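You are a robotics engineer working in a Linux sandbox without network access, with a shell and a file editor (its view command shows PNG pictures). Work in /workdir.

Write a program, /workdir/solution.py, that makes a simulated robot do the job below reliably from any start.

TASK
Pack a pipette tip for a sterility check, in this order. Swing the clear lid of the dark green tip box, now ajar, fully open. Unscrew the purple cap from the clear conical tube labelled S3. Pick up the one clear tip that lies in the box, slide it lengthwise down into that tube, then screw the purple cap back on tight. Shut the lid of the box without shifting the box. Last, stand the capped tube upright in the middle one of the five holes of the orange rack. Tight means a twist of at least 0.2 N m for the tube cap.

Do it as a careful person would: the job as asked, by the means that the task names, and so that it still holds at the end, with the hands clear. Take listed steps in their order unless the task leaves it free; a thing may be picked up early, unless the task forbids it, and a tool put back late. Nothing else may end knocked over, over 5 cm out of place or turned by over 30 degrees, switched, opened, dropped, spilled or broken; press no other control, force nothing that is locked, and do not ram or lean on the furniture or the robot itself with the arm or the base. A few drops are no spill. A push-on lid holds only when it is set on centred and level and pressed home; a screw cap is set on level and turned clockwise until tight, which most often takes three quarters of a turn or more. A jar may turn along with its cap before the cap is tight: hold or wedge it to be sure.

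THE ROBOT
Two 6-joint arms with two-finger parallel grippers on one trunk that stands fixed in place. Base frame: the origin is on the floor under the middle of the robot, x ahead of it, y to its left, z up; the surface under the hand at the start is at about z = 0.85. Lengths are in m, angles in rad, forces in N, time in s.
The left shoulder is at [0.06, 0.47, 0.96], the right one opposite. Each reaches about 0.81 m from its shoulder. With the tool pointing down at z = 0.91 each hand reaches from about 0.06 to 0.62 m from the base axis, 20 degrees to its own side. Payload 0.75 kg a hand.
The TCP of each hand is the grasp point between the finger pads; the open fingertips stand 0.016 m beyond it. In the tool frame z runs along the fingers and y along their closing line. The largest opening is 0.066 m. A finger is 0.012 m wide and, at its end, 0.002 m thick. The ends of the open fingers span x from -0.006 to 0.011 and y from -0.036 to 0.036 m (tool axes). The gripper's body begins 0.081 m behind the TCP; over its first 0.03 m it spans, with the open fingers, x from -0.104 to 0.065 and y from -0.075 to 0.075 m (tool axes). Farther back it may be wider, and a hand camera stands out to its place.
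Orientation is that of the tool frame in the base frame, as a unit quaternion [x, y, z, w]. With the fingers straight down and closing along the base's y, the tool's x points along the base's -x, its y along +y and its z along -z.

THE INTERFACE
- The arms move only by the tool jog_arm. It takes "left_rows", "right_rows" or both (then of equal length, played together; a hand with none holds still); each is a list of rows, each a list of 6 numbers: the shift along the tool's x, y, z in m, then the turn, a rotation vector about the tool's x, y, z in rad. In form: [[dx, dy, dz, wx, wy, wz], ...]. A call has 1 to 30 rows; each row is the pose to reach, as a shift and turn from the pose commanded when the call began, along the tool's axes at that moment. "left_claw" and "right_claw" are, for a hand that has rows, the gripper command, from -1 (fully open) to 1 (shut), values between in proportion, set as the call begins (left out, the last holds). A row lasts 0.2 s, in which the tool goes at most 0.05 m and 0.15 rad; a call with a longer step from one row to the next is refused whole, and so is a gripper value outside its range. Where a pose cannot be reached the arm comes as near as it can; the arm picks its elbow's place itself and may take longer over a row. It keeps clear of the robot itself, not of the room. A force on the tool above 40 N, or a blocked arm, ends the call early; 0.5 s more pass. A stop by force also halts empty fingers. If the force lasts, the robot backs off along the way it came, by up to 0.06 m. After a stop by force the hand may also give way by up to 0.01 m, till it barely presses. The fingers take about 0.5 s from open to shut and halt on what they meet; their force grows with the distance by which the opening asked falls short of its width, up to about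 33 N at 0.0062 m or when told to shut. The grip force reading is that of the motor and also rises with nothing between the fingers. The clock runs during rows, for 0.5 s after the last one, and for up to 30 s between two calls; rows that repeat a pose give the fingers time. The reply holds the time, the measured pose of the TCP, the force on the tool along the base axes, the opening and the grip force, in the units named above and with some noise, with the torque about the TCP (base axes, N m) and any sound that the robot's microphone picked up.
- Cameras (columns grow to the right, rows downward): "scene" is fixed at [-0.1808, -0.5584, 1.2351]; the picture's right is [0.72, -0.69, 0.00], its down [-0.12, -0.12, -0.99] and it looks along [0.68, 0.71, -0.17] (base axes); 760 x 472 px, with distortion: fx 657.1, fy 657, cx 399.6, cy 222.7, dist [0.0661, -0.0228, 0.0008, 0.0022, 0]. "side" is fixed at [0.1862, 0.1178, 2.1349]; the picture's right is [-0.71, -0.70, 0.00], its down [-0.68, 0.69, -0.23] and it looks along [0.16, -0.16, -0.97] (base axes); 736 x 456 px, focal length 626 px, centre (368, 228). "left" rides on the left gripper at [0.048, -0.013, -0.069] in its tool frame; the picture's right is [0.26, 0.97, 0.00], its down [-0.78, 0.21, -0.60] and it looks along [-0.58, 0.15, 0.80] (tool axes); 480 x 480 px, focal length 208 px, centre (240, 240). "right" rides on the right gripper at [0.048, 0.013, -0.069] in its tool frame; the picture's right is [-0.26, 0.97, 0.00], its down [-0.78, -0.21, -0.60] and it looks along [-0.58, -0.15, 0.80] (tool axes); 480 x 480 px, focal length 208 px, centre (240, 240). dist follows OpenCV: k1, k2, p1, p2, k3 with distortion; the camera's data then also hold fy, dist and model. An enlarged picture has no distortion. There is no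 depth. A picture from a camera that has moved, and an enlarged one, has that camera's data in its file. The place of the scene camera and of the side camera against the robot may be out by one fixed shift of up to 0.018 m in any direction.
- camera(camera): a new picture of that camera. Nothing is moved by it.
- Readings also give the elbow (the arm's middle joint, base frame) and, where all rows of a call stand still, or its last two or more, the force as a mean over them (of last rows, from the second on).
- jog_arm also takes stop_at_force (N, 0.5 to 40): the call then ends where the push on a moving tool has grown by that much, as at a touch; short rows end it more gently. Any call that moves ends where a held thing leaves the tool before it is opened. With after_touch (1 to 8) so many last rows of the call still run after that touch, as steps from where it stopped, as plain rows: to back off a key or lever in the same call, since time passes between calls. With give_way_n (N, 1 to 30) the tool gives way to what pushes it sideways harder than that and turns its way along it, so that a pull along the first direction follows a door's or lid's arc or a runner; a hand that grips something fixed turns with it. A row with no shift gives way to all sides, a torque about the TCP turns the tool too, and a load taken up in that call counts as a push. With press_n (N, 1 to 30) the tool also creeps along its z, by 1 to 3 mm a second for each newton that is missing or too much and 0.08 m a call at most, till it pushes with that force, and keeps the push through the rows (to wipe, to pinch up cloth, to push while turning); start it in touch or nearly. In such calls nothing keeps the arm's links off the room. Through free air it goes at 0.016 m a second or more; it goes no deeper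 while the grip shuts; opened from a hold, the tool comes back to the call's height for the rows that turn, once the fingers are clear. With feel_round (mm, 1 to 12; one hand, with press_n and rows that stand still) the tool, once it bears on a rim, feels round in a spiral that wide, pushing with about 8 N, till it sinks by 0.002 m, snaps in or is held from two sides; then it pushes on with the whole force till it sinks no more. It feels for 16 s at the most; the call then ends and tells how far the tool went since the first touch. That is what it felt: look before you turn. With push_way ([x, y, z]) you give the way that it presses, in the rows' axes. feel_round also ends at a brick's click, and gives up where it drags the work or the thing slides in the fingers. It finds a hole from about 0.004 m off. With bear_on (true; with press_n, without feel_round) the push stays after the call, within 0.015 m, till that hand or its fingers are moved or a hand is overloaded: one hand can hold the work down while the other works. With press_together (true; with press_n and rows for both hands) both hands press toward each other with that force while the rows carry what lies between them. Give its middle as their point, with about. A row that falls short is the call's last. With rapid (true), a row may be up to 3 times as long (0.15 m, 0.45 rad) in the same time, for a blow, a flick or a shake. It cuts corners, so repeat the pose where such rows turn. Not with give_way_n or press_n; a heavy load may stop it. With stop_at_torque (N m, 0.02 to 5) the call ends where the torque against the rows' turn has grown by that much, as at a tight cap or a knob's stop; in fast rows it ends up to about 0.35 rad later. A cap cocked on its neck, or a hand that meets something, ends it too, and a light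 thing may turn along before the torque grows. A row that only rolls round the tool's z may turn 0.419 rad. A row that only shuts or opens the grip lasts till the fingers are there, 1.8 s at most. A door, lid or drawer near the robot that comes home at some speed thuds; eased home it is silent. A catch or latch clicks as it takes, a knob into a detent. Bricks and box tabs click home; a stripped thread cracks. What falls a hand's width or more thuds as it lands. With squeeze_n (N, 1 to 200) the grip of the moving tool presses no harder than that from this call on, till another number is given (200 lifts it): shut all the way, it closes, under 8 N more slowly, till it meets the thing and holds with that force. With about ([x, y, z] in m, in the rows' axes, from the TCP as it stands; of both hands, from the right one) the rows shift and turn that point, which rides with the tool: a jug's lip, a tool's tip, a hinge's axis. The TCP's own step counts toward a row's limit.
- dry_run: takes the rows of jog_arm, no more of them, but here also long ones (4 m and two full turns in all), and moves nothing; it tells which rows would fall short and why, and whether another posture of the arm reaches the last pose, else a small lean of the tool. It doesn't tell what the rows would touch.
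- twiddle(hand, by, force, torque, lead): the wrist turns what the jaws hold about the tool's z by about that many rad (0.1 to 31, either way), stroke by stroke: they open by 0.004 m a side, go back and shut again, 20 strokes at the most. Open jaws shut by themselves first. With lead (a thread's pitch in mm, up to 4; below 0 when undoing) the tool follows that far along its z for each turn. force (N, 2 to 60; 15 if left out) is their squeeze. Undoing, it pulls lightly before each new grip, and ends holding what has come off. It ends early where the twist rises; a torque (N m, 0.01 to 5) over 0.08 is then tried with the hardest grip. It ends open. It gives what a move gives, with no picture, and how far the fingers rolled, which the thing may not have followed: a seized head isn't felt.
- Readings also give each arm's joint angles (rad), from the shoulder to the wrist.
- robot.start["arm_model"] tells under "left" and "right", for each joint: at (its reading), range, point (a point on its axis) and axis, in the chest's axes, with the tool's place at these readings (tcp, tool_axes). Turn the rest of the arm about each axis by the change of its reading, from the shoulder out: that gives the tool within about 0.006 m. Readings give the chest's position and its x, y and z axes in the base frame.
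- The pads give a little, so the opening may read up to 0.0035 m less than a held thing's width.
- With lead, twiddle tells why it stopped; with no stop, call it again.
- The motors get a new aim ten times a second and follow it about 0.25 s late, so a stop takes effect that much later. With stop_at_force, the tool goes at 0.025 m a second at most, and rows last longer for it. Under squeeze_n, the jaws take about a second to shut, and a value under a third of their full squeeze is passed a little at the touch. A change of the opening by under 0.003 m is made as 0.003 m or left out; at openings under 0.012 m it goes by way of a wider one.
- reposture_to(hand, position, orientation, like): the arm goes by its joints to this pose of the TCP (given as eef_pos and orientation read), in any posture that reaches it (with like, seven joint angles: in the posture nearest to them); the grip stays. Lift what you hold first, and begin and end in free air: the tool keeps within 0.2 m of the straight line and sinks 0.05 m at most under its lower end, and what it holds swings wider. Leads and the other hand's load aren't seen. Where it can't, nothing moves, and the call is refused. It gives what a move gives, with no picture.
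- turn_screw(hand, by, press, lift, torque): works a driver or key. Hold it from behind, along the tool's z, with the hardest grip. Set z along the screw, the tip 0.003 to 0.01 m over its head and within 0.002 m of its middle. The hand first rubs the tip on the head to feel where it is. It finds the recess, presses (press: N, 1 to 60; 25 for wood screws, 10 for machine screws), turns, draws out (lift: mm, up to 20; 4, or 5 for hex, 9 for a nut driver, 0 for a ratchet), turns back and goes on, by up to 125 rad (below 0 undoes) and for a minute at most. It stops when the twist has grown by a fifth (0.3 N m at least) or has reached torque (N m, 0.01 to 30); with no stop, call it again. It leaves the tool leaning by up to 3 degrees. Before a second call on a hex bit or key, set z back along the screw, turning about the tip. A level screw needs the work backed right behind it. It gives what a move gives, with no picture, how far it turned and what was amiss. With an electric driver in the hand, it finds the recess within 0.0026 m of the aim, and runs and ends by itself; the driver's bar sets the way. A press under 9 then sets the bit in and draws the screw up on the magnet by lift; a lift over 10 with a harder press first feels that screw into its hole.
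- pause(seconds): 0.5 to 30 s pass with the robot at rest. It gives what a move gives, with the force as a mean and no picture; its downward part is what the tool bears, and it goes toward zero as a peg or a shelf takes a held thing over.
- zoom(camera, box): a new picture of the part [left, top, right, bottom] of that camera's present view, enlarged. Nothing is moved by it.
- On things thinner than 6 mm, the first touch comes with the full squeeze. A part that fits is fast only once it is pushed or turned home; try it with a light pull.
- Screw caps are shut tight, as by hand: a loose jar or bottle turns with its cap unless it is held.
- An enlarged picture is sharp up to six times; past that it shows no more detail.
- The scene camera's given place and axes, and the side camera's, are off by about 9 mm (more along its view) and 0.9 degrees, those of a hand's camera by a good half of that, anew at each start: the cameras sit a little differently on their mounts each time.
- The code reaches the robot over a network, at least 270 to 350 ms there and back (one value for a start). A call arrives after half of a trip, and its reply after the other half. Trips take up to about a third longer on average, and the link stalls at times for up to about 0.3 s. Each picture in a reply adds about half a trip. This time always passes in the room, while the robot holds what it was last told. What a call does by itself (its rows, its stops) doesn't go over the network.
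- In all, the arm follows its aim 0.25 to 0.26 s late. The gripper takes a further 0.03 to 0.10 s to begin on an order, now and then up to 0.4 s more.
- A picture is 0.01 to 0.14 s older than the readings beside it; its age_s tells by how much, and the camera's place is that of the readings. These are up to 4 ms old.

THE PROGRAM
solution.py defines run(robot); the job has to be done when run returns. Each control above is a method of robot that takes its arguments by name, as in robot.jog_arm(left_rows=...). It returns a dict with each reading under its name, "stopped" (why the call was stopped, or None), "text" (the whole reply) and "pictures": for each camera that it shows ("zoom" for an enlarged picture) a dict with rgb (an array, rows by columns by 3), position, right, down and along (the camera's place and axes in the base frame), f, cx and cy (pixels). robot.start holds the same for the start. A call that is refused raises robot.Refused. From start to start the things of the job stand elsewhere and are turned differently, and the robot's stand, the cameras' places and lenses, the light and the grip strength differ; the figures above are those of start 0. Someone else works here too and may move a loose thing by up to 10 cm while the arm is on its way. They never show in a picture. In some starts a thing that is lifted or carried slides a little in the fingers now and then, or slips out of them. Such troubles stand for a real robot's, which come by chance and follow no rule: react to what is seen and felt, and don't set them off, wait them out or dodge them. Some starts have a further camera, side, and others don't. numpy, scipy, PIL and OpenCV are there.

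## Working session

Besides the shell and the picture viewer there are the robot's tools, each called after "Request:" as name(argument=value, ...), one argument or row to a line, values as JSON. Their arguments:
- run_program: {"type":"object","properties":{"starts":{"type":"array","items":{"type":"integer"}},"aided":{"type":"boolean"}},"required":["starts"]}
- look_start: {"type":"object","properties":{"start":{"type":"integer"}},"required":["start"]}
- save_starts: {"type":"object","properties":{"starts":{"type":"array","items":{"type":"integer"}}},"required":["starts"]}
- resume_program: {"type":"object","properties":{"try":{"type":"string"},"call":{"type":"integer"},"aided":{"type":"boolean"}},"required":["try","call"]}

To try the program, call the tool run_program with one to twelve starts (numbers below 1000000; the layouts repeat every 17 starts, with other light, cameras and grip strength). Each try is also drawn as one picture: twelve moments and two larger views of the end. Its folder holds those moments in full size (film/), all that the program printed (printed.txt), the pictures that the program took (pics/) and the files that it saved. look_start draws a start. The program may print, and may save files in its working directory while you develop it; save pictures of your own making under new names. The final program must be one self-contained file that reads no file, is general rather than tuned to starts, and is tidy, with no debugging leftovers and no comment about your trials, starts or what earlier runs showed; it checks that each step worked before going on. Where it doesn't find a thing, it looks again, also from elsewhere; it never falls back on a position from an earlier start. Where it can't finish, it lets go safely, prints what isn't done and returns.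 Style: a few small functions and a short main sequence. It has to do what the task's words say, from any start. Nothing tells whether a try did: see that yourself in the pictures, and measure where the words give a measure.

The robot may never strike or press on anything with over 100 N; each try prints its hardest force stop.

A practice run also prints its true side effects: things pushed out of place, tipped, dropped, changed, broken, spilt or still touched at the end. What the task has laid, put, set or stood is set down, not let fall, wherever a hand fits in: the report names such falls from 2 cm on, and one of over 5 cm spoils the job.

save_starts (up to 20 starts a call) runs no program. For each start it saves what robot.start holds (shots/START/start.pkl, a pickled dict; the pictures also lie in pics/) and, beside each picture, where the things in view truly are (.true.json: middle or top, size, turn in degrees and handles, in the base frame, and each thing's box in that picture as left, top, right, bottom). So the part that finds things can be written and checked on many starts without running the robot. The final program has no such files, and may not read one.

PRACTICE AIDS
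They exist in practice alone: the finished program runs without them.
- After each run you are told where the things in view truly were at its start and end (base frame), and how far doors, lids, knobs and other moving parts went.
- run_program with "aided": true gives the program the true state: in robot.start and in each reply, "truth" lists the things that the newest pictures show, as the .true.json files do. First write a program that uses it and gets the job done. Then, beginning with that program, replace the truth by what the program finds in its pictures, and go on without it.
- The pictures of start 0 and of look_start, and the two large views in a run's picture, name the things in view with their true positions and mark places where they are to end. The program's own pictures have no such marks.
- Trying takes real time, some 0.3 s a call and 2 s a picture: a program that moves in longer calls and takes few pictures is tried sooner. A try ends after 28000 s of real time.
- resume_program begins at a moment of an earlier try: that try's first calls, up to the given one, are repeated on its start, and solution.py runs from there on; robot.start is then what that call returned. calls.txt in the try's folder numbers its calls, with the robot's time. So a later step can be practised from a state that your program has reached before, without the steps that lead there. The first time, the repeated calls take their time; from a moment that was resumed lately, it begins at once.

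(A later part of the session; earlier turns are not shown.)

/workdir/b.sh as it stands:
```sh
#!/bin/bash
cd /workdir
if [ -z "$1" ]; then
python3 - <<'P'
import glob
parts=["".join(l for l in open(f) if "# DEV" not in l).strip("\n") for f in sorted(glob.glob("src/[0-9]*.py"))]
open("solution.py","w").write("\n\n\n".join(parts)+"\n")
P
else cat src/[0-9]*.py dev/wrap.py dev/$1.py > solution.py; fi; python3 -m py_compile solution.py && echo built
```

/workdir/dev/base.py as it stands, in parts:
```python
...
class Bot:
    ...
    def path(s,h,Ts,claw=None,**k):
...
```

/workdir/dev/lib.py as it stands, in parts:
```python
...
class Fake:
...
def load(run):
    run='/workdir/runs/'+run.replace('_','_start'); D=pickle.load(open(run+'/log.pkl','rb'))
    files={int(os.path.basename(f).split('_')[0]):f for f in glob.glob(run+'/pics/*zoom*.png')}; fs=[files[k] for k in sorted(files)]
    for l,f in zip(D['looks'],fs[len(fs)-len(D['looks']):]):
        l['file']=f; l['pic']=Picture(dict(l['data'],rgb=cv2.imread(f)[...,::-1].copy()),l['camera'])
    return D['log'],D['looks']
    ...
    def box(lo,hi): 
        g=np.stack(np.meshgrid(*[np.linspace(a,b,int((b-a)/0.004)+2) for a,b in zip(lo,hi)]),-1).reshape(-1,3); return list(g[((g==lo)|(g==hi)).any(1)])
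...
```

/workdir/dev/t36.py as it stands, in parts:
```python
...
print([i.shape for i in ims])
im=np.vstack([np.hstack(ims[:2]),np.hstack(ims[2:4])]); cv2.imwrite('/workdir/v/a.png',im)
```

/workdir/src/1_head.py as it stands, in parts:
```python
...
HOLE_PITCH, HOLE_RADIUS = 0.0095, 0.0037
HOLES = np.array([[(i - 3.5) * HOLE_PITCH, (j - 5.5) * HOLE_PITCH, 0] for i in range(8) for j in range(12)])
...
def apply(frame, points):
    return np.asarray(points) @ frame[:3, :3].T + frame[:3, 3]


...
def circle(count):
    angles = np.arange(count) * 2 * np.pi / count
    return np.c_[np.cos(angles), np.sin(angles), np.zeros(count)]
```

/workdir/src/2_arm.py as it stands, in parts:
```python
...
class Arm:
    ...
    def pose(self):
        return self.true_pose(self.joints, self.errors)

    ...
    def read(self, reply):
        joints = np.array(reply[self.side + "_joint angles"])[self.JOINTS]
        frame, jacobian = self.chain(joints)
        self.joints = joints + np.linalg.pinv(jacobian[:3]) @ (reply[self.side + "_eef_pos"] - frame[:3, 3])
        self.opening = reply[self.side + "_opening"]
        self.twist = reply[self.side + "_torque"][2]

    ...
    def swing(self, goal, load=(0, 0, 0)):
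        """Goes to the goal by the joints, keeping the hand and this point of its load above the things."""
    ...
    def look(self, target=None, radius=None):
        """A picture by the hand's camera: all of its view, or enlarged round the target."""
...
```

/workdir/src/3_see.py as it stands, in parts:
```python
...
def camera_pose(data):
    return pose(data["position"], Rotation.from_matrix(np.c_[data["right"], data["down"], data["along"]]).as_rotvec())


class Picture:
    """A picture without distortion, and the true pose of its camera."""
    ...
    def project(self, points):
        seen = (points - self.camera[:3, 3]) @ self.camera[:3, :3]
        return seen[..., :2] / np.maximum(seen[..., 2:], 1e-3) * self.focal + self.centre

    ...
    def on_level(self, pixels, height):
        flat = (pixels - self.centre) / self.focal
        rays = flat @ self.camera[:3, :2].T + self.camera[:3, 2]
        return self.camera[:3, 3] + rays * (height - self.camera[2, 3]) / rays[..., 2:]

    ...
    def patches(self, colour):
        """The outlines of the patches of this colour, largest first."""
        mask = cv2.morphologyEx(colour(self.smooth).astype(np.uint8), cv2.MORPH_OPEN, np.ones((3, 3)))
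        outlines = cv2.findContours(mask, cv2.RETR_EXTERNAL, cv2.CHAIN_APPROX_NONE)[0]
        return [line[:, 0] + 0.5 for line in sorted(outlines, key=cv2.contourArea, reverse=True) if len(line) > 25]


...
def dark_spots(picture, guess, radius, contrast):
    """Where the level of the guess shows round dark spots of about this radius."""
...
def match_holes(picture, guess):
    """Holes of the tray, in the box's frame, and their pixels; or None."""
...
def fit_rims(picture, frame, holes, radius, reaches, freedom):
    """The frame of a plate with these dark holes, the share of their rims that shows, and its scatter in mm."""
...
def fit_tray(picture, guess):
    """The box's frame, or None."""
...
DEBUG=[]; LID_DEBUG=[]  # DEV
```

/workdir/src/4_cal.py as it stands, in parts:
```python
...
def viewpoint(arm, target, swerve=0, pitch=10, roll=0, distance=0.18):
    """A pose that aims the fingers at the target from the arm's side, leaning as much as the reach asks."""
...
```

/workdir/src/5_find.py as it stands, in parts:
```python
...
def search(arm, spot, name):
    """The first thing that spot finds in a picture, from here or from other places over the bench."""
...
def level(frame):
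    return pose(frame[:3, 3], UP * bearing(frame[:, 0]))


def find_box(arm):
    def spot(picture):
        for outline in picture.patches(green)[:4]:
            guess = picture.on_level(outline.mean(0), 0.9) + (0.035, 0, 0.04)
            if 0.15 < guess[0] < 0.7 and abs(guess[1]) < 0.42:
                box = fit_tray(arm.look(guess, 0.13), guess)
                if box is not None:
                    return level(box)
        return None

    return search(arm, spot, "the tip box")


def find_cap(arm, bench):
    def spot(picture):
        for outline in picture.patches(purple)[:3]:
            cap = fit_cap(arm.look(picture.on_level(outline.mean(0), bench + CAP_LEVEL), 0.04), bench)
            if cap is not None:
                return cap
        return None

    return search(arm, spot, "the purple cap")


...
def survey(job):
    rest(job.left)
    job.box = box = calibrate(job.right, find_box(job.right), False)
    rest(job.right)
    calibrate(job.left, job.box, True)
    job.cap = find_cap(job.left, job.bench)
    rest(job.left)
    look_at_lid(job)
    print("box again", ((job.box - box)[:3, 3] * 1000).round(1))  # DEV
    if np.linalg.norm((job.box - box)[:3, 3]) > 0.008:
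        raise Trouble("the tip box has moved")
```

Request:
run_program(
  starts=[78849,269146,102081,614955,473984,66870,922231,631001,138946,249741,703604,700044],
  aided=false,
)

```text
start 78849: the program ran to its end; ended at 702 s after 398 calls; force stops 0; side effects: none; picture: runs/029_start78849/film.png
truly, at the start (base frame, m): tip box lid middle [0.437, -0.2, 0.972], turned to 29.8 degrees (shut 0.0, open 115.0); sample tube middle [0.306, -0.045, 0.906], turned 123.0 degrees; fresh pipette tip middle [0.399, -0.244, 0.943], turned 8.0 degrees; tip box middle [0.42, -0.2, 0.895], turned -90.0 degrees; tube cap middle [0.306, -0.045, 0.96], turned 123.0 degrees; pipette plunger middle [0.59, -0.5, 1.096], slid to -0.0 (shut 0.0, open 0.014); dispensing stand middle [0.41, 0.675, 0.98], turned -90.0 degrees; hand pipette middle [0.59, -0.5, 0.985], turned -90.0 degrees; sample pot cap middle [0.569, -0.146, 0.901], turned -90.0 degrees; sample pot middle [0.569, -0.146, 0.877], turned -90.0 degrees; pipette stand middle [0.59, -0.5, 0.959], turned -90.0 degrees; carboy cap middle [0.705, 0.667, 1.034], turned -90.0 degrees
truly, at the end (base frame, m): tip box lid middle [0.421, -0.2, 0.95], turned to -0.0 degrees (shut 0.0, open 115.0); sample tube middle [0.462, 0.06, 0.91], turned 126.0 degrees; fresh pipette tip middle [0.46, 0.064, 0.904], turned 48.0 degrees; tube rack hole 3 top [0.463, 0.06, 0.854], turned -90.0 degrees; pipette plunger middle [0.59, -0.5, 1.096], slid to -0.0 (shut 0.0, open 0.014); tip box middle [0.422, -0.2, 0.895], turned -90.0 degrees; hand pipette middle [0.59, -0.5, 0.985], turned -90.0 degrees; dispensing stand middle [0.41, 0.675, 0.98], turned -90.0 degrees; pipette stand middle [0.59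, -0.5, 0.959], turned -90.0 degrees; tube cap middle [0.462, 0.06, 0.964], turned -116.0 degrees
truly, parts that move: tip box lid turns from 0 (shut) to 115 (open) degrees: 29.8 at the start, -0 to 115 on the way, -0 at the end; pipette plunger slides from 0 (shut) to 14 (open) mm: -0 at the start, -0 to -0 on the way, -0 at the end
survey: the tip box isn't to be seen

start 269146: the program ran to its end; ended at 700 s after 365 calls; force stops 0; side effects: none; picture: runs/029_start269146/film.png
truly, at the start (base frame, m): tip box lid middle [0.437, -0.15, 0.972], turned to 29.8 degrees (shut 0.0, open 115.0); sample tube middle [0.46, -0.037, 0.906], turned 147.0 degrees; fresh pipette tip middle [0.399, -0.194, 0.943], turned 8.0 degrees; tube rack hole 3 top [0.463, 0.11, 0.854], turned -90.0 degrees; tube cap middle [0.46, -0.037, 0.96], turned 147.0 degrees; tip box middle [0.42, -0.15, 0.895], turned -90.0 degrees; tube rack middle [0.463, 0.11, 0.877], turned -90.0 degrees; glass vial middle [0.62, 0.086, 0.943], turned -99.0 degrees; glass vial middle [0.62, 0.07, 0.943], turned -62.0 degrees; glass vial middle [0.62, 0.102, 0.943], turned -86.0 degrees; glass vial middle [0.62, 0.053, 0.943], turned -75.0 degrees; glass vial middle [0.62, 0.118, 0.943], turned -73.0 degrees; glass vial middle [0.62, 0.037, 0.943], turned -88.0 degrees; glass vial middle [0.62, 0.134, 0.943], turned -110.0 degrees; glass vial middle [0.62, 0.021, 0.943], turned -101.0 degrees; glass vial middle [0.62, 0.005, 0.943], turned -64.0 degrees
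truly, at the end (base frame, m): tip box lid middle [0.419, -0.15, 0.95], turned to -0.0 degrees (shut 0.0, open 115.0); sample tube middle [0.463, 0.109, 0.91], turned 84.0 degrees; fresh pipette tip middle [0.461, 0.111, 0.904], turned -24.0 degrees; tube rack hole 3 top [0.463, 0.11, 0.854], turned -90.0 degrees; pipette plunger middle [0.59, -0.45, 1.096], slid to -0.0 (shut 0.0, open 0.014); hand pipette middle [0.59, -0.45, 0.985], turned -90.0 degrees; tip box middle [0.42, -0.15, 0.895], turned -91.0 degrees; tube cap middle [0.463, 0.109, 0.964], turned -159.0 degrees; pipette stand middle [0.59, -0.45, 0.959], turned -90.0 degrees
truly, parts that move: tip box lid turns from 0 (shut) to 115 (open) degrees: 29.8 at the start, -0 to 115 on the way, -0 at the end; pipette plunger slides from 0 (shut) to 14 (open) mm: -0 at the start, -0 to -0 on the way, -0 at the end

start 102081: the program ran to its end; ended at 657 s after 355 calls; force stops 0; side effects: none; picture: runs/029_start102081/film.png
truly, at the start (base frame, m): tip box lid middle [0.437, -0.15, 0.972], turned to 29.8 degrees (shut 0.0, open 115.0); sample tube middle [0.291, 0.011, 0.906], turned -99.0 degrees; fresh pipette tip middle [0.399, -0.194, 0.943], turned 8.0 degrees; tube rack hole 3 top [0.463, 0.11, 0.854], turned -90.0 degrees; tube cap middle [0.291, 0.011, 0.96], turned -99.0 degrees; tip box middle [0.42, -0.15, 0.895], turned -90.0 degrees; pipette plunger middle [0.59, -0.45, 1.096], slid to -0.0 (shut 0.0, open 0.014); dispensing stand middle [0.41, 0.725, 0.98], turned -90.0 degrees; hand pipette middle [0.59, -0.45, 0.985], turned -90.0 degrees; sample pot cap middle [0.569, -0.096, 0.901], turned -90.0 degrees; sample pot middle [0.569, -0.096, 0.877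], turned -90.0 degrees
truly, at the end (base frame, m): tip box lid middle [0.419, -0.151, 0.95], turned to -0.0 degrees (shut 0.0, open 115.0); sample tube middle [0.463, 0.11, 0.91], turned -76.0 degrees; fresh pipette tip middle [0.464, 0.113, 0.904], turned 44.0 degrees; tube rack hole 3 top [0.463, 0.11, 0.854], turned -90.0 degrees; pipette plunger middle [0.59, -0.45, 1.096], slid to -0.0 (shut 0.0, open 0.014); hand pipette middle [0.59, -0.45, 0.985], turned -90.0 degrees; tip box middle [0.419, -0.151, 0.895], turned -90.0 degrees; tube cap middle [0.463, 0.11, 0.964], turned 24.0 degrees; pipette stand middle [0.59, -0.45, 0.959], turned -90.0 degrees
truly, parts that move: tip box lid turns from 0 (shut) to 115 (open) degrees: 29.8 at the start, -0 to 115 on the way, -0 at the end; pipette plunger slides from 0 (shut) to 14 (open) mm: -0 at the start, -0 to -0 on the way, -0 at the end

start 614955: the program ran to its end; ended at 706 s after 373 calls; force stops 0; side effects: none; picture: runs/029_start614955/film.png
truly, at the start (base frame, m): tip box lid middle [0.537, -0.05, 0.972], turned to 29.8 degrees (shut 0.0, open 115.0); sample tube middle [0.397, 0.027, 0.906], turned 141.0 degrees; fresh pipette tip middle [0.499, -0.094, 0.943], turned 8.0 degrees; tube rack hole 3 top [0.563, 0.21, 0.854], turned -90.0 degrees; tube cap middle [0.397, 0.027, 0.96], turned 141.0 degrees; tip box middle [0.52, -0.05, 0.895], turned -90.0 degrees; tube rack middle [0.563, 0.21, 0.877], turned -90.0 degrees
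truly, at the end (base frame, m): tip box lid middle [0.52, -0.049, 0.95], turned to -0.0 degrees (shut 0.0, open 115.0); sample tube middle [0.565, 0.21, 0.91], turned 129.0 degrees; fresh pipette tip middle [0.562, 0.209, 0.904], turned 21.0 degrees; tube rack hole 3 top [0.563, 0.21, 0.854], turned -90.0 degrees; tube cap middle [0.565, 0.21, 0.964], turned -123.0 degrees; pipette plunger middle [0.69, -0.35, 1.096], slid to -0.0 (shut 0.0, open 0.014); tube rack middle [0.563, 0.21, 0.877], turned -90.0 degrees; hand pipette middle [0.69, -0.35, 0.985], turned -90.0 degrees
truly, parts that move: tip box lid turns from 0 (shut) to 115 (open) degrees: 29.8 at the start, -0 to 115 on the way, -0 at the end; pipette plunger slides from 0 (shut) to 14 (open) mm: -0 at the start, -0 to -0 on the way, -0 at the end; tip drawer slides from 0 (shut) to 380 (open) mm: 0 at the start, 0 to 0 on the way, 0 at the end; tube drawer slides from 0 (shut) to 380 (open) mm: 0 at the start, 0 to 0 on the way, 0 at the end

start 473984: the program ran to its end; ended at 620 s after 329 calls; force stops 0; side effects: none; picture: runs/029_start473984/film.png
truly, at the start (base frame, m): tip box lid middle [0.437, -0.15, 0.972], turned to 29.8 degrees (shut 0.0, open 115.0); sample tube middle [0.296, -0.028, 0.906], turned 105.0 degrees; fresh pipette tip middle [0.399, -0.194, 0.943], turned 8.0 degrees; tube rack hole 3 top [0.463, 0.11, 0.854], turned -90.0 degrees; tube cap middle [0.296, -0.028, 0.96], turned 105.0 degrees; tip box middle [0.42, -0.15, 0.895], turned -90.0 degrees; tube rack middle [0.463, 0.11, 0.877], turned -90.0 degrees; pipette plunger middle [0.59, -0.45, 1.096], slid to -0.0 (shut 0.0, open 0.014); glass vial middle [0.62, 0.07, 0.943],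 turned -62.0 degrees; glass vial middle [0.62, 0.086, 0.943], turned -99.0 degrees; glass vial middle [0.62, 0.054, 0.943], turned -75.0 degrees; sample pot cap middle [0.569, -0.096, 0.901], turned -90.0 degrees; glass vial middle [0.62, 0.102, 0.943], turned -86.0 degrees; hand pipette middle [0.59, -0.45, 0.985], turned -90.0 degrees; glass vial middle [0.62, 0.118, 0.943], turned -73.0 degrees; glass vial middle [0.62, 0.021, 0.943], turned -101.0 degrees
truly, at the end (base frame, m): tip box lid middle [0.421, -0.15, 0.95], turned to -0.0 degrees (shut 0.0, open 115.0); sample tube middle [0.462, 0.11, 0.91], turned 131.0 degrees; fresh pipette tip middle [0.46, 0.107, 0.904], turned 42.0 degrees; tube rack hole 3 top [0.463, 0.11, 0.854], turned -90.0 degrees; pipette plunger middle [0.59, -0.45, 1.096], slid to -0.0 (shut 0.0, open 0.014); hand pipette middle [0.59, -0.45, 0.985], turned -90.0 degrees; tip box middle [0.421, -0.15, 0.895], turned -90.0 degrees; tube cap middle [0.462, 0.11, 0.964], turned -130.0 degrees; pipette stand middle [0.59, -0.45, 0.959], turned -90.0 degrees
truly, parts that move: tip box lid turns from 0 (shut) to 115 (open) degrees: 29.8 at the start, -0 to 115 on the way, -0 at the end; pipette plunger slides from 0 (shut) to 14 (open) mm: -0 at the start, -0 to -0 on the way, -0 at the end

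start 66870: the program ran to its end; ended at 654 s after 346 calls; force stops 0; side effects: none; picture: runs/029_start66870/film.png
truly, at the start (base frame, m): tip box lid middle [0.437, -0.15, 0.972], turned to 29.8 degrees (shut 0.0, open 115.0); sample tube middle [0.327, -0.05, 0.906], turned -64.0 degrees; fresh pipette tip middle [0.399, -0.194, 0.943], turned 8.0 degrees; tube rack hole 3 top [0.463, 0.11, 0.854], turned -90.0 degrees; tube cap middle [0.327, -0.05, 0.96], turned -64.0 degrees; tip box middle [0.42, -0.15, 0.895], turned -90.0 degrees; tube rack middle [0.463, 0.11, 0.877], turned -90.0 degrees; sample pot cap middle [0.569, -0.096, 0.901], turned -90.0 degrees; glass vial middle [0.62, 0.07, 0.943], turned -62.0 degrees; glass vial middle [0.62, 0.086, 0.943], turned -99.0 degrees; glass vial middle [0.62, 0.054, 0.943], turned -75.0 degrees; glass vial middle [0.62, 0.102, 0.943], turned -86.0 degrees; glass vial middle [0.62, 0.037, 0.943], turned -88.0 degrees; glass vial middle [0.62, 0.118, 0.943], turned -73.0 degrees; glass vial middle [0.62, 0.021, 0.943], turned -101.0 degrees; glass vial middle [0.62, 0.135, 0.943], turned -110.0 degrees
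truly, at the end (base frame, m): tip box lid middle [0.419, -0.15, 0.95], turned to -0.0 degrees (shut 0.0, open 115.0); sample tube middle [0.463, 0.11, 0.91], turned -61.0 degrees; fresh pipette tip middle [0.462, 0.108, 0.904], turned 42.0 degrees; tube rack hole 3 top [0.463, 0.11, 0.854], turned -90.0 degrees; pipette plunger middle [0.59, -0.45, 1.096], slid to -0.0 (shut 0.0, open 0.014); hand pipette middle [0.59, -0.45, 0.985], turned -90.0 degrees; tube cap middle [0.463, 0.11, 0.964], turned 54.0 degrees; tip box middle [0.42, -0.15, 0.895], turned -90.0 degrees; pipette stand middle [0.59, -0.45, 0.959], turned -90.0 degrees; tube rack middle [0.463, 0.11, 0.877], turned -90.0 degrees
truly, parts that move: tip box lid turns from 0 (shut) to 115 (open) degrees: 29.8 at the start, -0 to 115 on the way, -0 at the end; pipette plunger slides from 0 (shut) to 14 (open) mm: -0 at the start, -0 to -0 on the way, -0 at the end; tip drawer slides from 0 (shut) to 380 (open) mm: 0 at the start, 0 to 0 on the way, 0 at the end

start 922231: the program ran to its end; ended at 613 s after 333 calls; force stops 0; side effects: none; picture: runs/029_start922231/film.png
truly, at the start (base frame, m): tip box lid middle [0.437, -0.2, 0.972], turned to 29.8 degrees (shut 0.0, open 115.0); sample tube middle [0.279, -0.025, 0.906], turned -41.0 degrees; fresh pipette tip middle [0.399, -0.244, 0.943], turned 8.0 degrees; tip box middle [0.42, -0.2, 0.895], turned -90.0 degrees; tube cap middle [0.279, -0.025, 0.96], turned -41.0 degrees; pipette plunger middle [0.59, -0.5, 1.096], slid to -0.0 (shut 0.0, open 0.014); dispensing stand middle [0.41, 0.675, 0.98], turned -90.0 degrees; hand pipette middle [0.59, -0.5, 0.985], turned -90.0 degrees; sample pot cap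 middle [0.569, -0.146, 0.901], turned -90.0 degrees; sample pot middle [0.569, -0.146, 0.877], turned -90.0 degrees; pipette stand middle [0.59, -0.5, 0.959], turned -90.0 degrees; glass vial middle [0.62, -0.061, 0.943], turned -77.0 degrees; glass vial middle [0.62, -0.045, 0.943], turned -64.0 degrees
truly, at the end (base frame, m): tip box lid middle [0.418, -0.199, 0.95], turned to -0.0 degrees (shut 0.0, open 115.0); sample tube middle [0.463, 0.06, 0.91], turned -33.0 degrees; fresh pipette tip middle [0.467, 0.061, 0.904], turned 51.0 degrees; tube rack hole 3 top [0.463, 0.06, 0.854], turned -90.0 degrees; pipette plunger middle [0.59, -0.5, 1.096], slid to -0.0 (shut 0.0, open 0.014); hand pipette middle [0.59, -0.5, 0.985], turned -90.0 degrees; tip box middle [0.419, -0.199, 0.895], turned -91.0 degrees; dispensing stand middle [0.41, 0.675, 0.98], turned -90.0 degrees; tube cap middle [0.463, 0.06, 0.964], turned 85.0 degrees; pipette stand middle [0.59, -0.5, 0.959], turned -90.0 degrees
truly, parts that move: tip box lid turns from 0 (shut) to 115 (open) degrees: 29.8 at the start, -0 to 115 on the way, -0 at the end; pipette plunger slides from 0 (shut) to 14 (open) mm: -0 at the start, -0 to -0 on the way, -0 at the end

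start 631001: the program ran to its end; ended at 660 s after 351 calls; force stops 0; side effects: none; picture: runs/029_start631001/film.png
truly, at the start (base frame, m): tip box lid middle [0.437, -0.15, 0.972], turned to 29.8 degrees (shut 0.0, open 115.0); sample tube middle [0.335, -0.016, 0.906], turned 95.0 degrees; fresh pipette tip middle [0.399, -0.194, 0.943], turned 8.0 degrees; tube rack hole 3 top [0.463, 0.11, 0.854], turned -90.0 degrees; tube cap middle [0.335, -0.016, 0.96], turned 95.0 degrees; tip box middle [0.42, -0.15, 0.895], turned -90.0 degrees; dispensing stand middle [0.41, 0.725, 0.98], turned -90.0 degrees; sample pot cap middle [0.569, -0.096, 0.901], turned -90.0 degrees; hand pipette middle [0.59, -0.45, 0.985], turned -90.0 degrees; sample pot middle [0.569, -0.096, 0.877], turned -90.0 degrees
truly, at the end (base frame, m): tip box lid middle [0.421, -0.15, 0.95], turned to -0.0 degrees (shut 0.0, open 115.0); sample tube middle [0.462, 0.111, 0.91], turned 107.0 degrees; fresh pipette tip middle [0.463, 0.108, 0.904], turned 44.0 degrees; tube rack hole 3 top [0.463, 0.11, 0.854], turned -90.0 degrees; pipette plunger middle [0.59, -0.45, 1.096], slid to -0.0 (shut 0.0, open 0.014); hand pipette middle [0.59, -0.45, 0.985], turned -90.0 degrees; tip box middle [0.421, -0.15, 0.895], turned -90.0 degrees; tube cap middle [0.462, 0.111, 0.964], turned -147.0 degrees; pipette stand middle [0.59, -0.45, 0.959], turned -90.0 degrees
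truly, parts that move: tip box lid turns from 0 (shut) to 115 (open) degrees: 29.8 at the start, -0 to 115 on the way, -0 at the end; pipette plunger slides from 0 (shut) to 14 (open) mm: -0 at the start, -0 to -0 on the way, -0 at the end

start 138946: the program ran to its end; ended at 726 s after 393 calls; force stops 0; side effects: none; picture: runs/029_start138946/film.png
truly, at the start (base frame, m): tip box lid middle [0.487, -0.15, 0.972], turned to 29.8 degrees (shut 0.0, open 115.0); sample tube middle [0.378, -0.077, 0.906], turned 87.0 degrees; fresh pipette tip middle [0.449, -0.194, 0.943], turned 8.0 degrees; tube rack hole 3 top [0.513, 0.11, 0.854], turned -90.0 degrees; tube cap middle [0.378, -0.077, 0.96], turned 87.0 degrees; tip box middle [0.47, -0.15, 0.895], turned -90.0 degrees; dispensing stand middle [0.46, 0.725, 0.98], turned -90.0 degrees; pipette plunger middle [0.64, -0.45, 1.096], slid to -0.0 (shut 0.0, open 0.014); sample pot cap middle [0.619, -0.096, 0.901], turned -90.0 degrees; hand pipette middle [0.64, -0.45, 0.985], turned -90.0 degrees
truly, at the end (base frame, m): tip box lid middle [0.47, -0.15, 0.95], turned to -0.0 degrees (shut 0.0, open 115.0); sample tube middle [0.513, 0.109, 0.91], turned 109.0 degrees; fresh pipette tip middle [0.513, 0.106, 0.904], turned 51.0 degrees; tube rack hole 3 top [0.512, 0.11, 0.854], turned -90.0 degrees; pipette plunger middle [0.64, -0.45, 1.096], slid to -0.0 (shut 0.0, open 0.014); hand pipette middle [0.64, -0.45, 0.985], turned -90.0 degrees; tip box middle [0.471, -0.15, 0.895], turned -91.0 degrees; tube cap middle [0.513, 0.109, 0.964], turned -147.0 degrees
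truly, parts that move: tip box lid turns from 0 (shut) to 115 (open) degrees: 29.8 at the start, -0 to 115 on the way, -0 at the end; pipette plunger slides from 0 (shut) to 14 (open) mm: -0 at the start, -0 to -0 on the way, -0 at the end; tip drawer slides from 0 (shut) to 380 (open) mm: 0 at the start, 0 to 0 on the way, 0 at the end

start 249741: the program ran to its end; ended at 636 s after 351 calls; force stops 0; side effects: none; picture: runs/029_start249741/film.png
truly, at the start (base frame, m): tip box lid middle [0.437, -0.15, 0.972], turned to 29.8 degrees (shut 0.0, open 115.0); sample tube middle [0.331, 0.051, 0.906], turned 32.0 degrees; fresh pipette tip middle [0.399, -0.194, 0.943], turned 8.0 degrees; tube rack hole 3 top [0.463, 0.11, 0.854], turned -90.0 degrees; tip box middle [0.42, -0.15, 0.895], turned -90.0 degrees; tube cap middle [0.331, 0.051, 0.96], turned 32.0 degrees; sample pot cap middle [0.569, -0.096, 0.901], turned -90.0 degrees; sample pot middle [0.569, -0.096, 0.877], turned -90.0 degrees; dispensing stand middle [0.41, 0.725, 0.98], turned -90.0 degrees; glass vial middle [0.62, -0.011, 0.943], turned -77.0 degrees; hand pipette middle [0.59, -0.45, 0.985], turned -90.0 degrees; glass vial middle [0.62, 0.005, 0.943], turned -64.0 degrees; tube rack middle [0.463, 0.11, 0.877], turned -90.0 degrees; glass vial middle [0.62, 0.021, 0.943], turned -101.0 degrees; glass vial middle [0.62, 0.037, 0.943], turned -88.0 degrees; glass vial middle [0.62, 0.054, 0.943], turned -75.0 degrees
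truly, at the end (base frame, m): tip box lid middle [0.419, -0.151, 0.95], turned to -0.0 degrees (shut 0.0, open 115.0); sample tube middle [0.462, 0.109, 0.91], turned 7.0 degrees; fresh pipette tip middle [0.461, 0.111, 0.904], turned 15.0 degrees; tube rack hole 3 top [0.463, 0.11, 0.854], turned -90.0 degrees; pipette plunger middle [0.59, -0.45, 1.096], slid to -0.0 (shut 0.0, open 0.014); hand pipette middle [0.59, -0.45, 0.985], turned -90.0 degrees; tip box middle [0.419, -0.151, 0.895], turned -90.0 degrees; tube cap middle [0.462, 0.109, 0.964], turned 120.0 degrees; pipette stand middle [0.59, -0.45, 0.959], turned -90.0 degrees
truly, parts that move: tip box lid turns from 0 (shut) to 115 (open) degrees: 29.8 at the start, -0 to 115 on the way, -0 at the end; pipette plunger slides from 0 (shut) to 14 (open) mm: -0 at the start, -0 to -0 on the way, -0 at the end

start 703604: the program ran to its end; ended at 664 s after 347 calls; force stops 0; side effects: none; picture: runs/029_start703604/film.png
truly, at the start (base frame, m): tip box lid middle [0.437, -0.15, 0.972], turned to 29.8 degrees (shut 0.0, open 115.0); sample tube middle [0.37, 0.057, 0.906], turned -26.0 degrees; fresh pipette tip middle [0.399, -0.194, 0.943], turned 8.0 degrees; tube rack hole 3 top [0.463, 0.11, 0.854], turned -90.0 degrees; tube cap middle [0.37, 0.057, 0.96], turned -26.0 degrees; tip box middle [0.42, -0.15, 0.895], turned -90.0 degrees; dispensing stand middle [0.41, 0.725, 0.98], turned -90.0 degrees; sample pot cap middle [0.569, -0.096, 0.901], turned -90.0 degrees; tube rack middle [0.463, 0.11, 0.877], turned -90.0 degrees; sample pot middle [0.569, -0.096, 0.877], turned -90.0 degrees; glass vial middle [0.62, -0.011, 0.943], turned -77.0 degrees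; glass vial middle [0.62, 0.005, 0.943], turned -64.0 degrees; glass vial middle [0.62, 0.021, 0.943], turned -101.0 degrees
truly, at the end (base frame, m): tip box lid middle [0.419, -0.15, 0.95], turned to -0.0 degrees (shut 0.0, open 115.0); sample tube middle [0.463, 0.11, 0.91], turned -58.0 degrees; fresh pipette tip middle [0.46, 0.11, 0.904], turned 18.0 degrees; tube rack hole 3 top [0.463, 0.11, 0.854], turned -90.0 degrees; pipette plunger middle [0.59, -0.45, 1.096], slid to -0.0 (shut 0.0, open 0.014); hand pipette middle [0.59, -0.45, 0.985], turned -90.0 degrees; tip box middle [0.42, -0.15, 0.895], turned -91.0 degrees; tube cap middle [0.463, 0.11, 0.964], turned 61.0 degrees; pipette stand middle [0.59, -0.45, 0.959], turned -90.0 degrees
truly, parts that move: tip box lid turns from 0 (shut) to 115 (open) degrees: 29.8 at the start, -0 to 115 on the way, -0 at the end; pipette plunger slides from 0 (shut) to 14 (open) mm: -0 at the start, -0 to -0 on the way, -0 at the end

start 700044: the program ran to its end; ended at 624 s after 353 calls; force stops 0; side effects: none; picture: runs/029_start700044/film.png
truly, at the start (base frame, m): tip box lid middle [0.487, -0.15, 0.972], turned to 29.8 degrees (shut 0.0, open 115.0); sample tube middle [0.325, -0.061, 0.906], turned 28.0 degrees; fresh pipette tip middle [0.449, -0.194, 0.943], turned 8.0 degrees; tube rack hole 3 top [0.513, 0.11, 0.854], turned -90.0 degrees; tube cap middle [0.325, -0.061, 0.96], turned 28.0 degrees; tip box middle [0.47, -0.15, 0.895], turned -90.0 degrees; pipette plunger middle [0.64, -0.45, 1.096], slid to -0.0 (shut 0.0, open 0.014); hand pipette middle [0.64, -0.45, 0.985], turned -90.0 degrees; dispensing stand middle [0.46, 0.725, 0.98], turned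 -90.0 degrees; sample pot cap middle [0.619, -0.096, 0.901], turned -90.0 degrees
truly, at the end (base frame, m): tip box lid middle [0.469, -0.15, 0.95], turned to -0.0 degrees (shut 0.0, open 115.0); sample tube middle [0.513, 0.109, 0.91], turned 43.0 degrees; fresh pipette tip middle [0.511, 0.111, 0.904], turned 41.0 degrees; tube rack hole 3 top [0.513, 0.11, 0.854], turned -90.0 degrees; pipette plunger middle [0.64, -0.45, 1.096], slid to -0.0 (shut 0.0, open 0.014); hand pipette middle [0.64, -0.45, 0.985], turned -90.0 degrees; tube cap middle [0.513, 0.109, 0.964], turned 143.0 degrees; tip box middle [0.47, -0.15, 0.895], turned -91.0 degrees
truly, parts that move: tip box lid turns from 0 (shut) to 115 (open) degrees: 29.8 at the start, -0 to 115 on the way, -0 at the end; pipette plunger slides from 0 (shut) to 14 (open) mm: -0 at the start, -0 to -0 on the way, -0 at the end; tip drawer slides from 0 (shut) to 380 (open) mm: 0 at the start, 0 to 0 on the way, 0 at the end
```

```bash
cd /workdir/runs/029_start78849 && head -60 calls.txt | cut -c1-150; ls pics | head -40
```

```text
1 1.3 s reposture_to
2 2.3 s jog_arm
3 2.7 s zoom
4 3.2 s zoom
5 3.7 s zoom
6 5.8 s reposture_to
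7 6.8 s jog_arm
8 7.1 s zoom
9 8.6 s reposture_to
10 9.7 s jog_arm
11 10.0 s zoom
12 10.5 s zoom
13 12.4 s reposture_to
14 13.4 s jog_arm
15 13.7 s zoom
16 15.3 s reposture_to
17 16.4 s jog_arm
18 16.7 s zoom
19 17.2 s zoom
20 19.2 s reposture_to
21 20.2 s jog_arm
22 21.4 s reposture_to
23 22.5 s jog_arm
24 23.5 s reposture_to
25 24.5 s jog_arm
26 24.9 s zoom
27 25.3 s zoom
28 25.9 s zoom
29 28.0 s reposture_to
30 29.0 s jog_arm
31 29.3 s zoom
32 30.8 s reposture_to
33 31.9 s jog_arm
34 32.2 s zoom
35 32.7 s zoom
36 34.6 s reposture_to
37 35.7 s jog_arm
38 36.0 s zoom
39 37.7 s reposture_to
40 38.8 s jog_arm
41 39.1 s zoom
42 39.6 s zoom
43 41.9 s reposture_to
44 43.0 s jog_arm
45 43.3 s zoom
46 46.3 s reposture_to
47 47.3 s jog_arm
48 47.6 s zoom
49 49.5 s reposture_to
50 50.6 s jog_arm
51 50.9 s zoom
52 53.5 s reposture_to
53 54.5 s jog_arm
54 54.8 s zoom
55 57.1 s reposture_to
56 61.3 s reposture_to
57 62.5 s reposture_to
58 63.5 s jog_arm
59 63.9 s zoom
60 66.6 s reposture_to
000_left.json
000_left.png
000_right.json
000_right.png
000_scene.json
000_scene.png
000_side.json
000_side.png
003_zoom.json
003_zoom.png
004_zoom.json
004_zoom.png
005_zoom.json
005_zoom.png
009_zoom.json
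009_zoom.png
012_zoom.json
012_zoom.png
013_zoom.json
013_zoom.png
017_zoom.json
017_zoom.png
020_zoom.json
020_zoom.png
021_zoom.json
021_zoom.png
030_zoom.json
030_zoom.png
031_zoom.json
031_zoom.png
032_zoom.json
032_zoom.png
035_zoom.json
035_zoom.png
039_zoom.json
039_zoom.png
040_zoom.json
040_zoom.png
043_zoom.json
043_zoom.png
```

```bash
cd /workdir/dev && cat > t38.py <<'E'
from lib import *
d='/workdir/runs/029_start78849/pics/'
fs=sorted(glob.glob(d+'*zoom.png'))[:18]
ims=[]
for f in fs:
    im=cv2.imread(f); data=json.load(open(f[:-4]+'.json')); 
    if f==fs[0]: print(data)
    im=cv2.resize(im,(260,260),interpolation=cv2.INTER_AREA); cv2.putText(im,os.path.basename(f)[:3],(4,14),0,0.5,(0,0,255),1); ims.append(im)
cv2.imwrite('/workdir/v/a.png',np.vstack([np.hstack(ims[i:i+6]) for i in range(0,18,6)]))
E
python3 t38.py
```

```text
{'position': [0.2399, -0.291, 1.2204], 'right': [0.2544, 0.9671, -0.0056], 'down': [0.7796, -0.2016, 0.5929], 'along': [0.5722, -0.1552, -0.8053], 'f': 208.4, 'cx': 240.0, 'cy': 240.0, 'age_s': 0.019}
```

View /workdir/v/a.png

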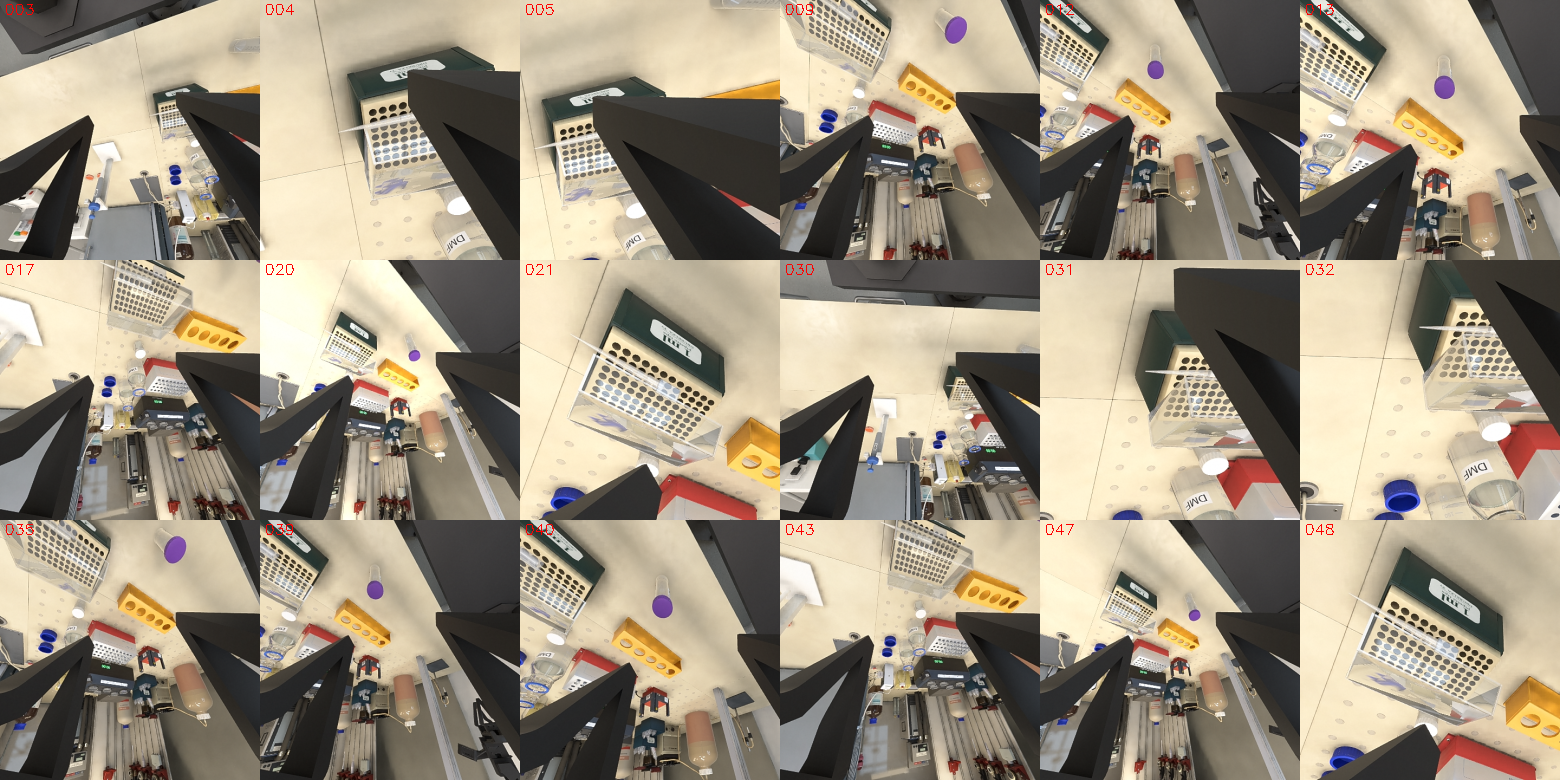

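```bash
cd /workdir/dev && cat > t39.py <<'E'
from lib import *
d='/workdir/runs/029_start78849/pics/'
def pic(f):
    data=json.load(open(f[:-4]+'.json')); data['rgb']=cv2.imread(f)[...,::-1].copy(); return Picture(data,camera_pose(data))
for a,b in (('020','021'),('047','048'),('012','013')):
    p=pic(d+a+'_zoom.png'); q=pic(d+b+'_zoom.png')
    for o in p.patches(green)[:4]:
        guess=p.on_level(o.mean(0),0.9)+(0.035,0,0.04)
        if not(0.15<guess[0]<0.7 and abs(guess[1])<0.42): continue
        pts=dark_spots(q,guess,HOLE_RADIUS,0.012); m=match_holes(q,guess)
        print(a,guess,len(pts),None if m is None else len(m[0]))
        if m is not None:
            holes,pixels=m; box=pose(guess)
            sh=optimize.least_squares(lambda v:(q.project(apply(box@pose(v[:3],v[3:]),holes))-pixels).ravel(),np.zeros(6),loss='soft_l1').x
            print(sh, fit_rims(q,box@pose(sh[:3],sh[3:]),HOLES,HOLE_RADIUS,(0.0014,0.0009),1)[1:])
        im=q.rgb[...,::-1].copy()
        for u in q.project(pts): cv2.circle(im,tuple(u.astype(int)),2,(0,0,255),-1)
        cv2.imwrite('/tmp/%s.png'%b,cv2.resize(im,None,fx=1.5,fy=1.5))
cv2.imwrite('/workdir/v/a.png',np.hstack([cv2.imread('/tmp/021.png'),cv2.imread('/tmp/048.png')]))
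# how many calls the first search took in all dev runs
import collections; C=collections.Counter()
for r in sorted(glob.glob('/workdir/runs/02[3-8]_*/log.pkl')):
    L=pickle.load(open(r,'rb'))['looks']; k=0; full=0
    for l in L:
        if 'calibrate' in l['tag']: break
        k+=1; full+= l['tag'][-1]=='search'
    C[full]+=1
print(sorted(C.items()))
E
python3 t39.py
```

```text
020 [ 0.4173 -0.2014  0.94  ] 164 None
047 [ 0.4174 -0.1995  0.94  ] 165 77
[-0.0025  0.0029  0.0137  0.0234 -0.0181  0.0017] (np.float64(0.8880208333333334), np.float64(0.09529762510824331))
012 [ 0.4169 -0.1906  0.94  ] 103 None
[(1, 13), (2, 28), (3, 4), (4, 7), (5, 3)]
```

View /workdir/v/a.png

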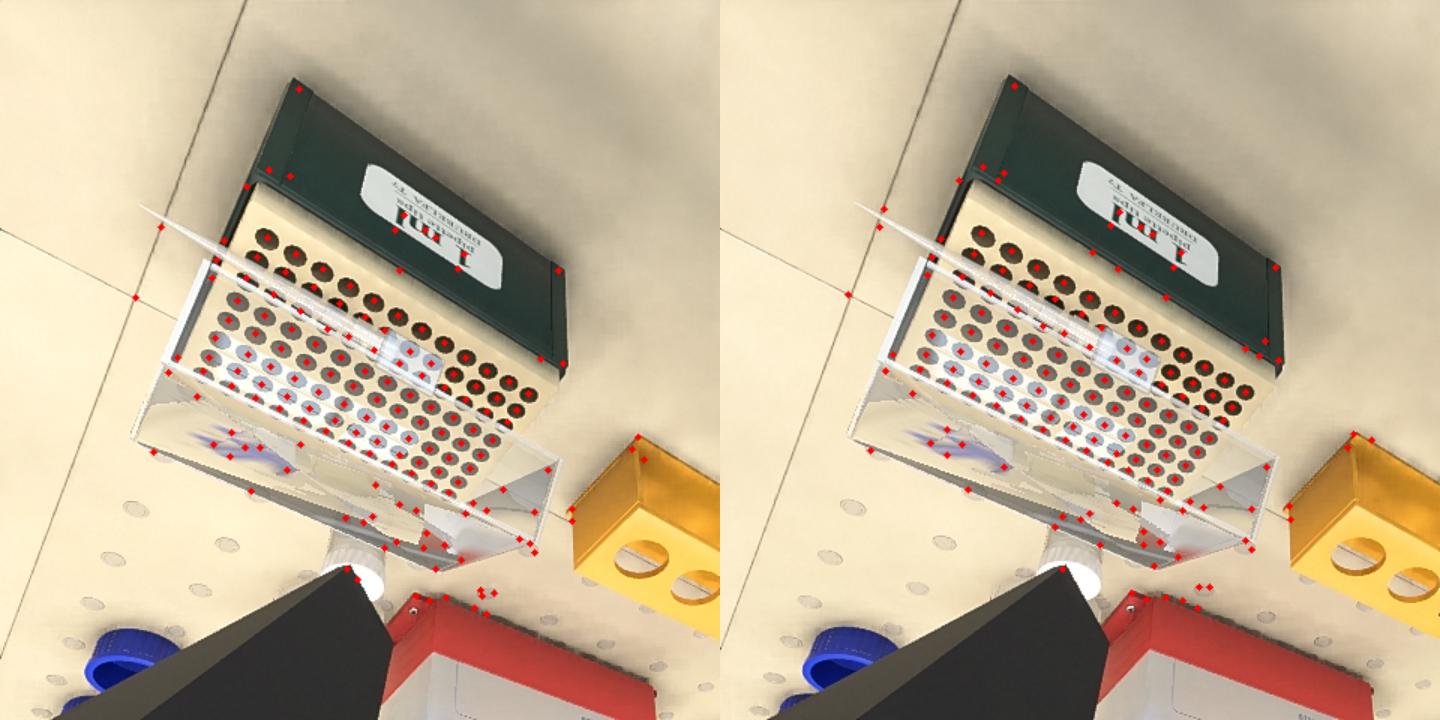

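```bash
cd /workdir/dev && cat > t40.py <<'E'
from lib import *
import collections
BOX={3:(0.42,-0.2),4:(0.42,-0.2),15:(0.42,-0.2),1:(0.47,-0.15),5:(0.47,-0.15),14:(0.52,-0.05)}
def pic(f):
    data=json.load(open(f[:-4]+'.json')); data['rgb']=cv2.imread(f)[...,::-1].copy(); return Picture(data,camera_pose(data))
C=collections.Counter(); E=[]; first=collections.Counter()
for d in sorted(glob.glob('/workdir/runs/02[3-9]_*'))+sorted(glob.glob('/workdir/runs/018_*')):
    s=int(d.split('start')[1]); true=np.array(BOX.get(s%17,(0.42,-0.15)))
    k=0
    for f in sorted(glob.glob(d+'/pics/*zoom.png'))[:10]:
        data=json.load(open(f[:-4]+'.json'))
        if data['f']>209 or int(os.path.basename(f)[:3])>22: continue
        p=pic(f); G=[]
        for o in p.patches(green)[:4]:
            g=p.on_level(o.mean(0),0.9)+(0.035,0,0.04)
            if 0.15<g[0]<0.7 and abs(g[1])<0.42: G.append((g,cv2.contourArea(o.astype(np.float32))))
        for i,(g,a) in enumerate(G):
            e=np.linalg.norm(g[:2]-true); C[(i,e<0.09)]+=1
            if e>=0.09: print(os.path.basename(d),os.path.basename(f),i,g.round(2),a)
            elif i==0: E.append(g[:2]-true)
        if k==0: first[bool(G)]+=1
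        k+=1
print(C,first); E=np.array(E); print(E.mean(0),np.percentile(E,[0,5,50,95,100],axis=0))
E
python3 t40.py
```

```text
023_start417 003_zoom.png 1 [ 0.26 -0.1   0.94] 27.0
023_start417 009_zoom.png 1 [0.26 0.06 0.94] 547.0
023_start417 015_zoom.png 1 [ 0.26 -0.06  0.94] 167.5
024_start431 017_zoom.png 1 [ 0.46 -0.23  0.94] 198.5
025_start456 017_zoom.png 1 [ 0.6  -0.12  0.94] 128.0
025_start473 003_zoom.png 1 [0.69 0.14 0.94] 41.5
027_start478 003_zoom.png 1 [ 0.23 -0.27  0.94] 210.5
027_start478 009_zoom.png 1 [0.25 0.07 0.94] 322.5
027_start478 009_zoom.png 2 [0.25 0.12 0.94] 129.0
029_start102081 003_zoom.png 1 [ 0.23 -0.12  0.94] 496.5
029_start102081 009_zoom.png 1 [0.24 0.21 0.94] 349.0
029_start700044 018_zoom.png 1 [ 0.53 -0.22  0.94] 60.0
Counter({(0, np.True_): 168, (1, np.True_): 28, (1, np.False_): 11, (2, np.True_): 8, (3, np.True_): 2, (2, np.False_): 1}) Counter({True: 78, False: 1})
[-0.0022 -0.0071] [[-0.0283 -0.0772]
 [-0.0203 -0.0428]
 [-0.005  -0.0066]
 [ 0.0242  0.0266]
 [ 0.0356  0.0778]]
```

```bash
cd /workdir && python3 - <<'E'
p='src/5_find.py'; s=open(p).read()
old=s[s.index('def find_box'):s.index('def find_cap')]
new='''def find_box(arm):
    """Looks for the tray over the largest green patch on the bench: from where it shows, then from above."""
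    def spot(picture):
        for outline in picture.patches(green)[:4]:
            guess = picture.on_level(outline.mean(0), 0.9) + (0.035, 0, 0.04)
            if 0.15 < guess[0] < 0.7 and abs(guess[1]) < 0.42:
                box = fit_tray(arm.look(guess, 0.13), guess)
                if box is None:
                    arm.swing(viewpoint(arm, guess, distance=0.2))
                    box = fit_tray(arm.look(guess, 0.13), guess)
                return box
        return None

    return level(search(arm, spot, "the tip box"))


'''
open(p,'w').write(s.replace(old,new))
E
cd dev; cat > t41.py <<'E'
from lib import *
import collections
H=collections.defaultdict(collections.Counter)
for r in sorted(glob.glob('/workdir/runs/02[3578]_*/log.pkl')):
    L=pickle.load(open(r,'rb'))['looks']; C=collections.Counter()
    for l in L:
        t=l['tag']; C[(l['side'],'/'.join(t[-2:]))]+=1
    for k,v in C.items(): H[k][v]+=1
for k,v in sorted(H.items()): print(k,sorted(v.items()))
E
python3 t41.py
```

```text
('left', 'bring_tube_near/let_go_of_cap') [(1, 10)]
('left', 'bring_tube_near/sight_cap') [(1, 21)]
('left', 'find_cap/search') [(1, 15), (2, 22)]
('left', 'find_rack/search') [(1, 10), (2, 14), (3, 13)]
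('left', 'hold_tube/sight_cap') [(1, 37)]
('left', 'move_tube/let_go_of_cap') [(1, 14), (2, 4)]
('left', 'move_tube/sight_cap') [(1, 14), (2, 4)]
('left', 'pack_tip/slide_tip_in') [(2, 37)]
('left', 'put_tube_in_rack/find_hole') [(1, 14), (2, 8), (3, 1), (4, 1), (6, 1), (7, 3), (8, 1), (9, 1), (12, 2), (13, 2), (14, 2), (15, 1)]
('left', 'put_tube_in_rack/let_go_of_cap') [(1, 34), (2, 2)]
('left', 'put_tube_in_rack/sight_cap') [(1, 23), (2, 1)]
('left', 'screw_cap_on/set_cap_on_tube') [(1, 28), (2, 5), (3, 4)]
('left', 'search/spot') [(2, 6), (3, 14), (4, 8), (5, 7), (6, 2)]
('left', 'stand_tube_in_rack/put_tube_in_rack') [(1, 9), (2, 2), (3, 1)]
('left', 'stand_tube_in_rack/sight_cap') [(1, 11), (2, 1)]
('left', 'survey/calibrate') [(6, 28), (7, 9)]
('left', 'take_cap/sight_cap') [(1, 5), (2, 18), (3, 12), (4, 2)]
('right', 'find_box/search') [(1, 11), (2, 16), (3, 4), (4, 4), (5, 2)]
('right', 'find_tip/look_at_lid') [(1, 37)]
('right', 'lay_cap_down/let_go_of_cap') [(1, 37)]
('right', 'lay_cap_down/sight_cap') [(1, 37)]
('right', 'loosen_cap/let_go_of_cap') [(1, 37)]
('right', 'open_lid/look_at_lid') [(2, 26), (3, 10), (4, 1)]
('right', 'pack_tip/tip_is_in_tube') [(1, 13), (4, 24)]
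('right', 'pick_tip/find_tip') [(1, 37)]
('right', 'screw_cap_on/let_go_of_cap') [(1, 37)]
('right', 'search/spot') [(1, 11), (2, 10), (3, 8), (4, 4), (5, 2), (6, 1), (8, 1)]
('right', 'shut_lid/look_at_lid') [(3, 27), (4, 9), (14, 1)]
('right', 'survey/calibrate') [(6, 25), (7, 9), (8, 1), (9, 2)]
('right', 'survey/look_at_lid') [(1, 35), (2, 2)]
('right', 'take_cap/sight_cap') [(3, 37)]
```

```bash
cd /workdir && cp -r src old/src_030 && ./b.sh && cp solution.py old/final_030.py && grep -c "DEV\|DEBUG" solution.py
```

```text
built
0
```

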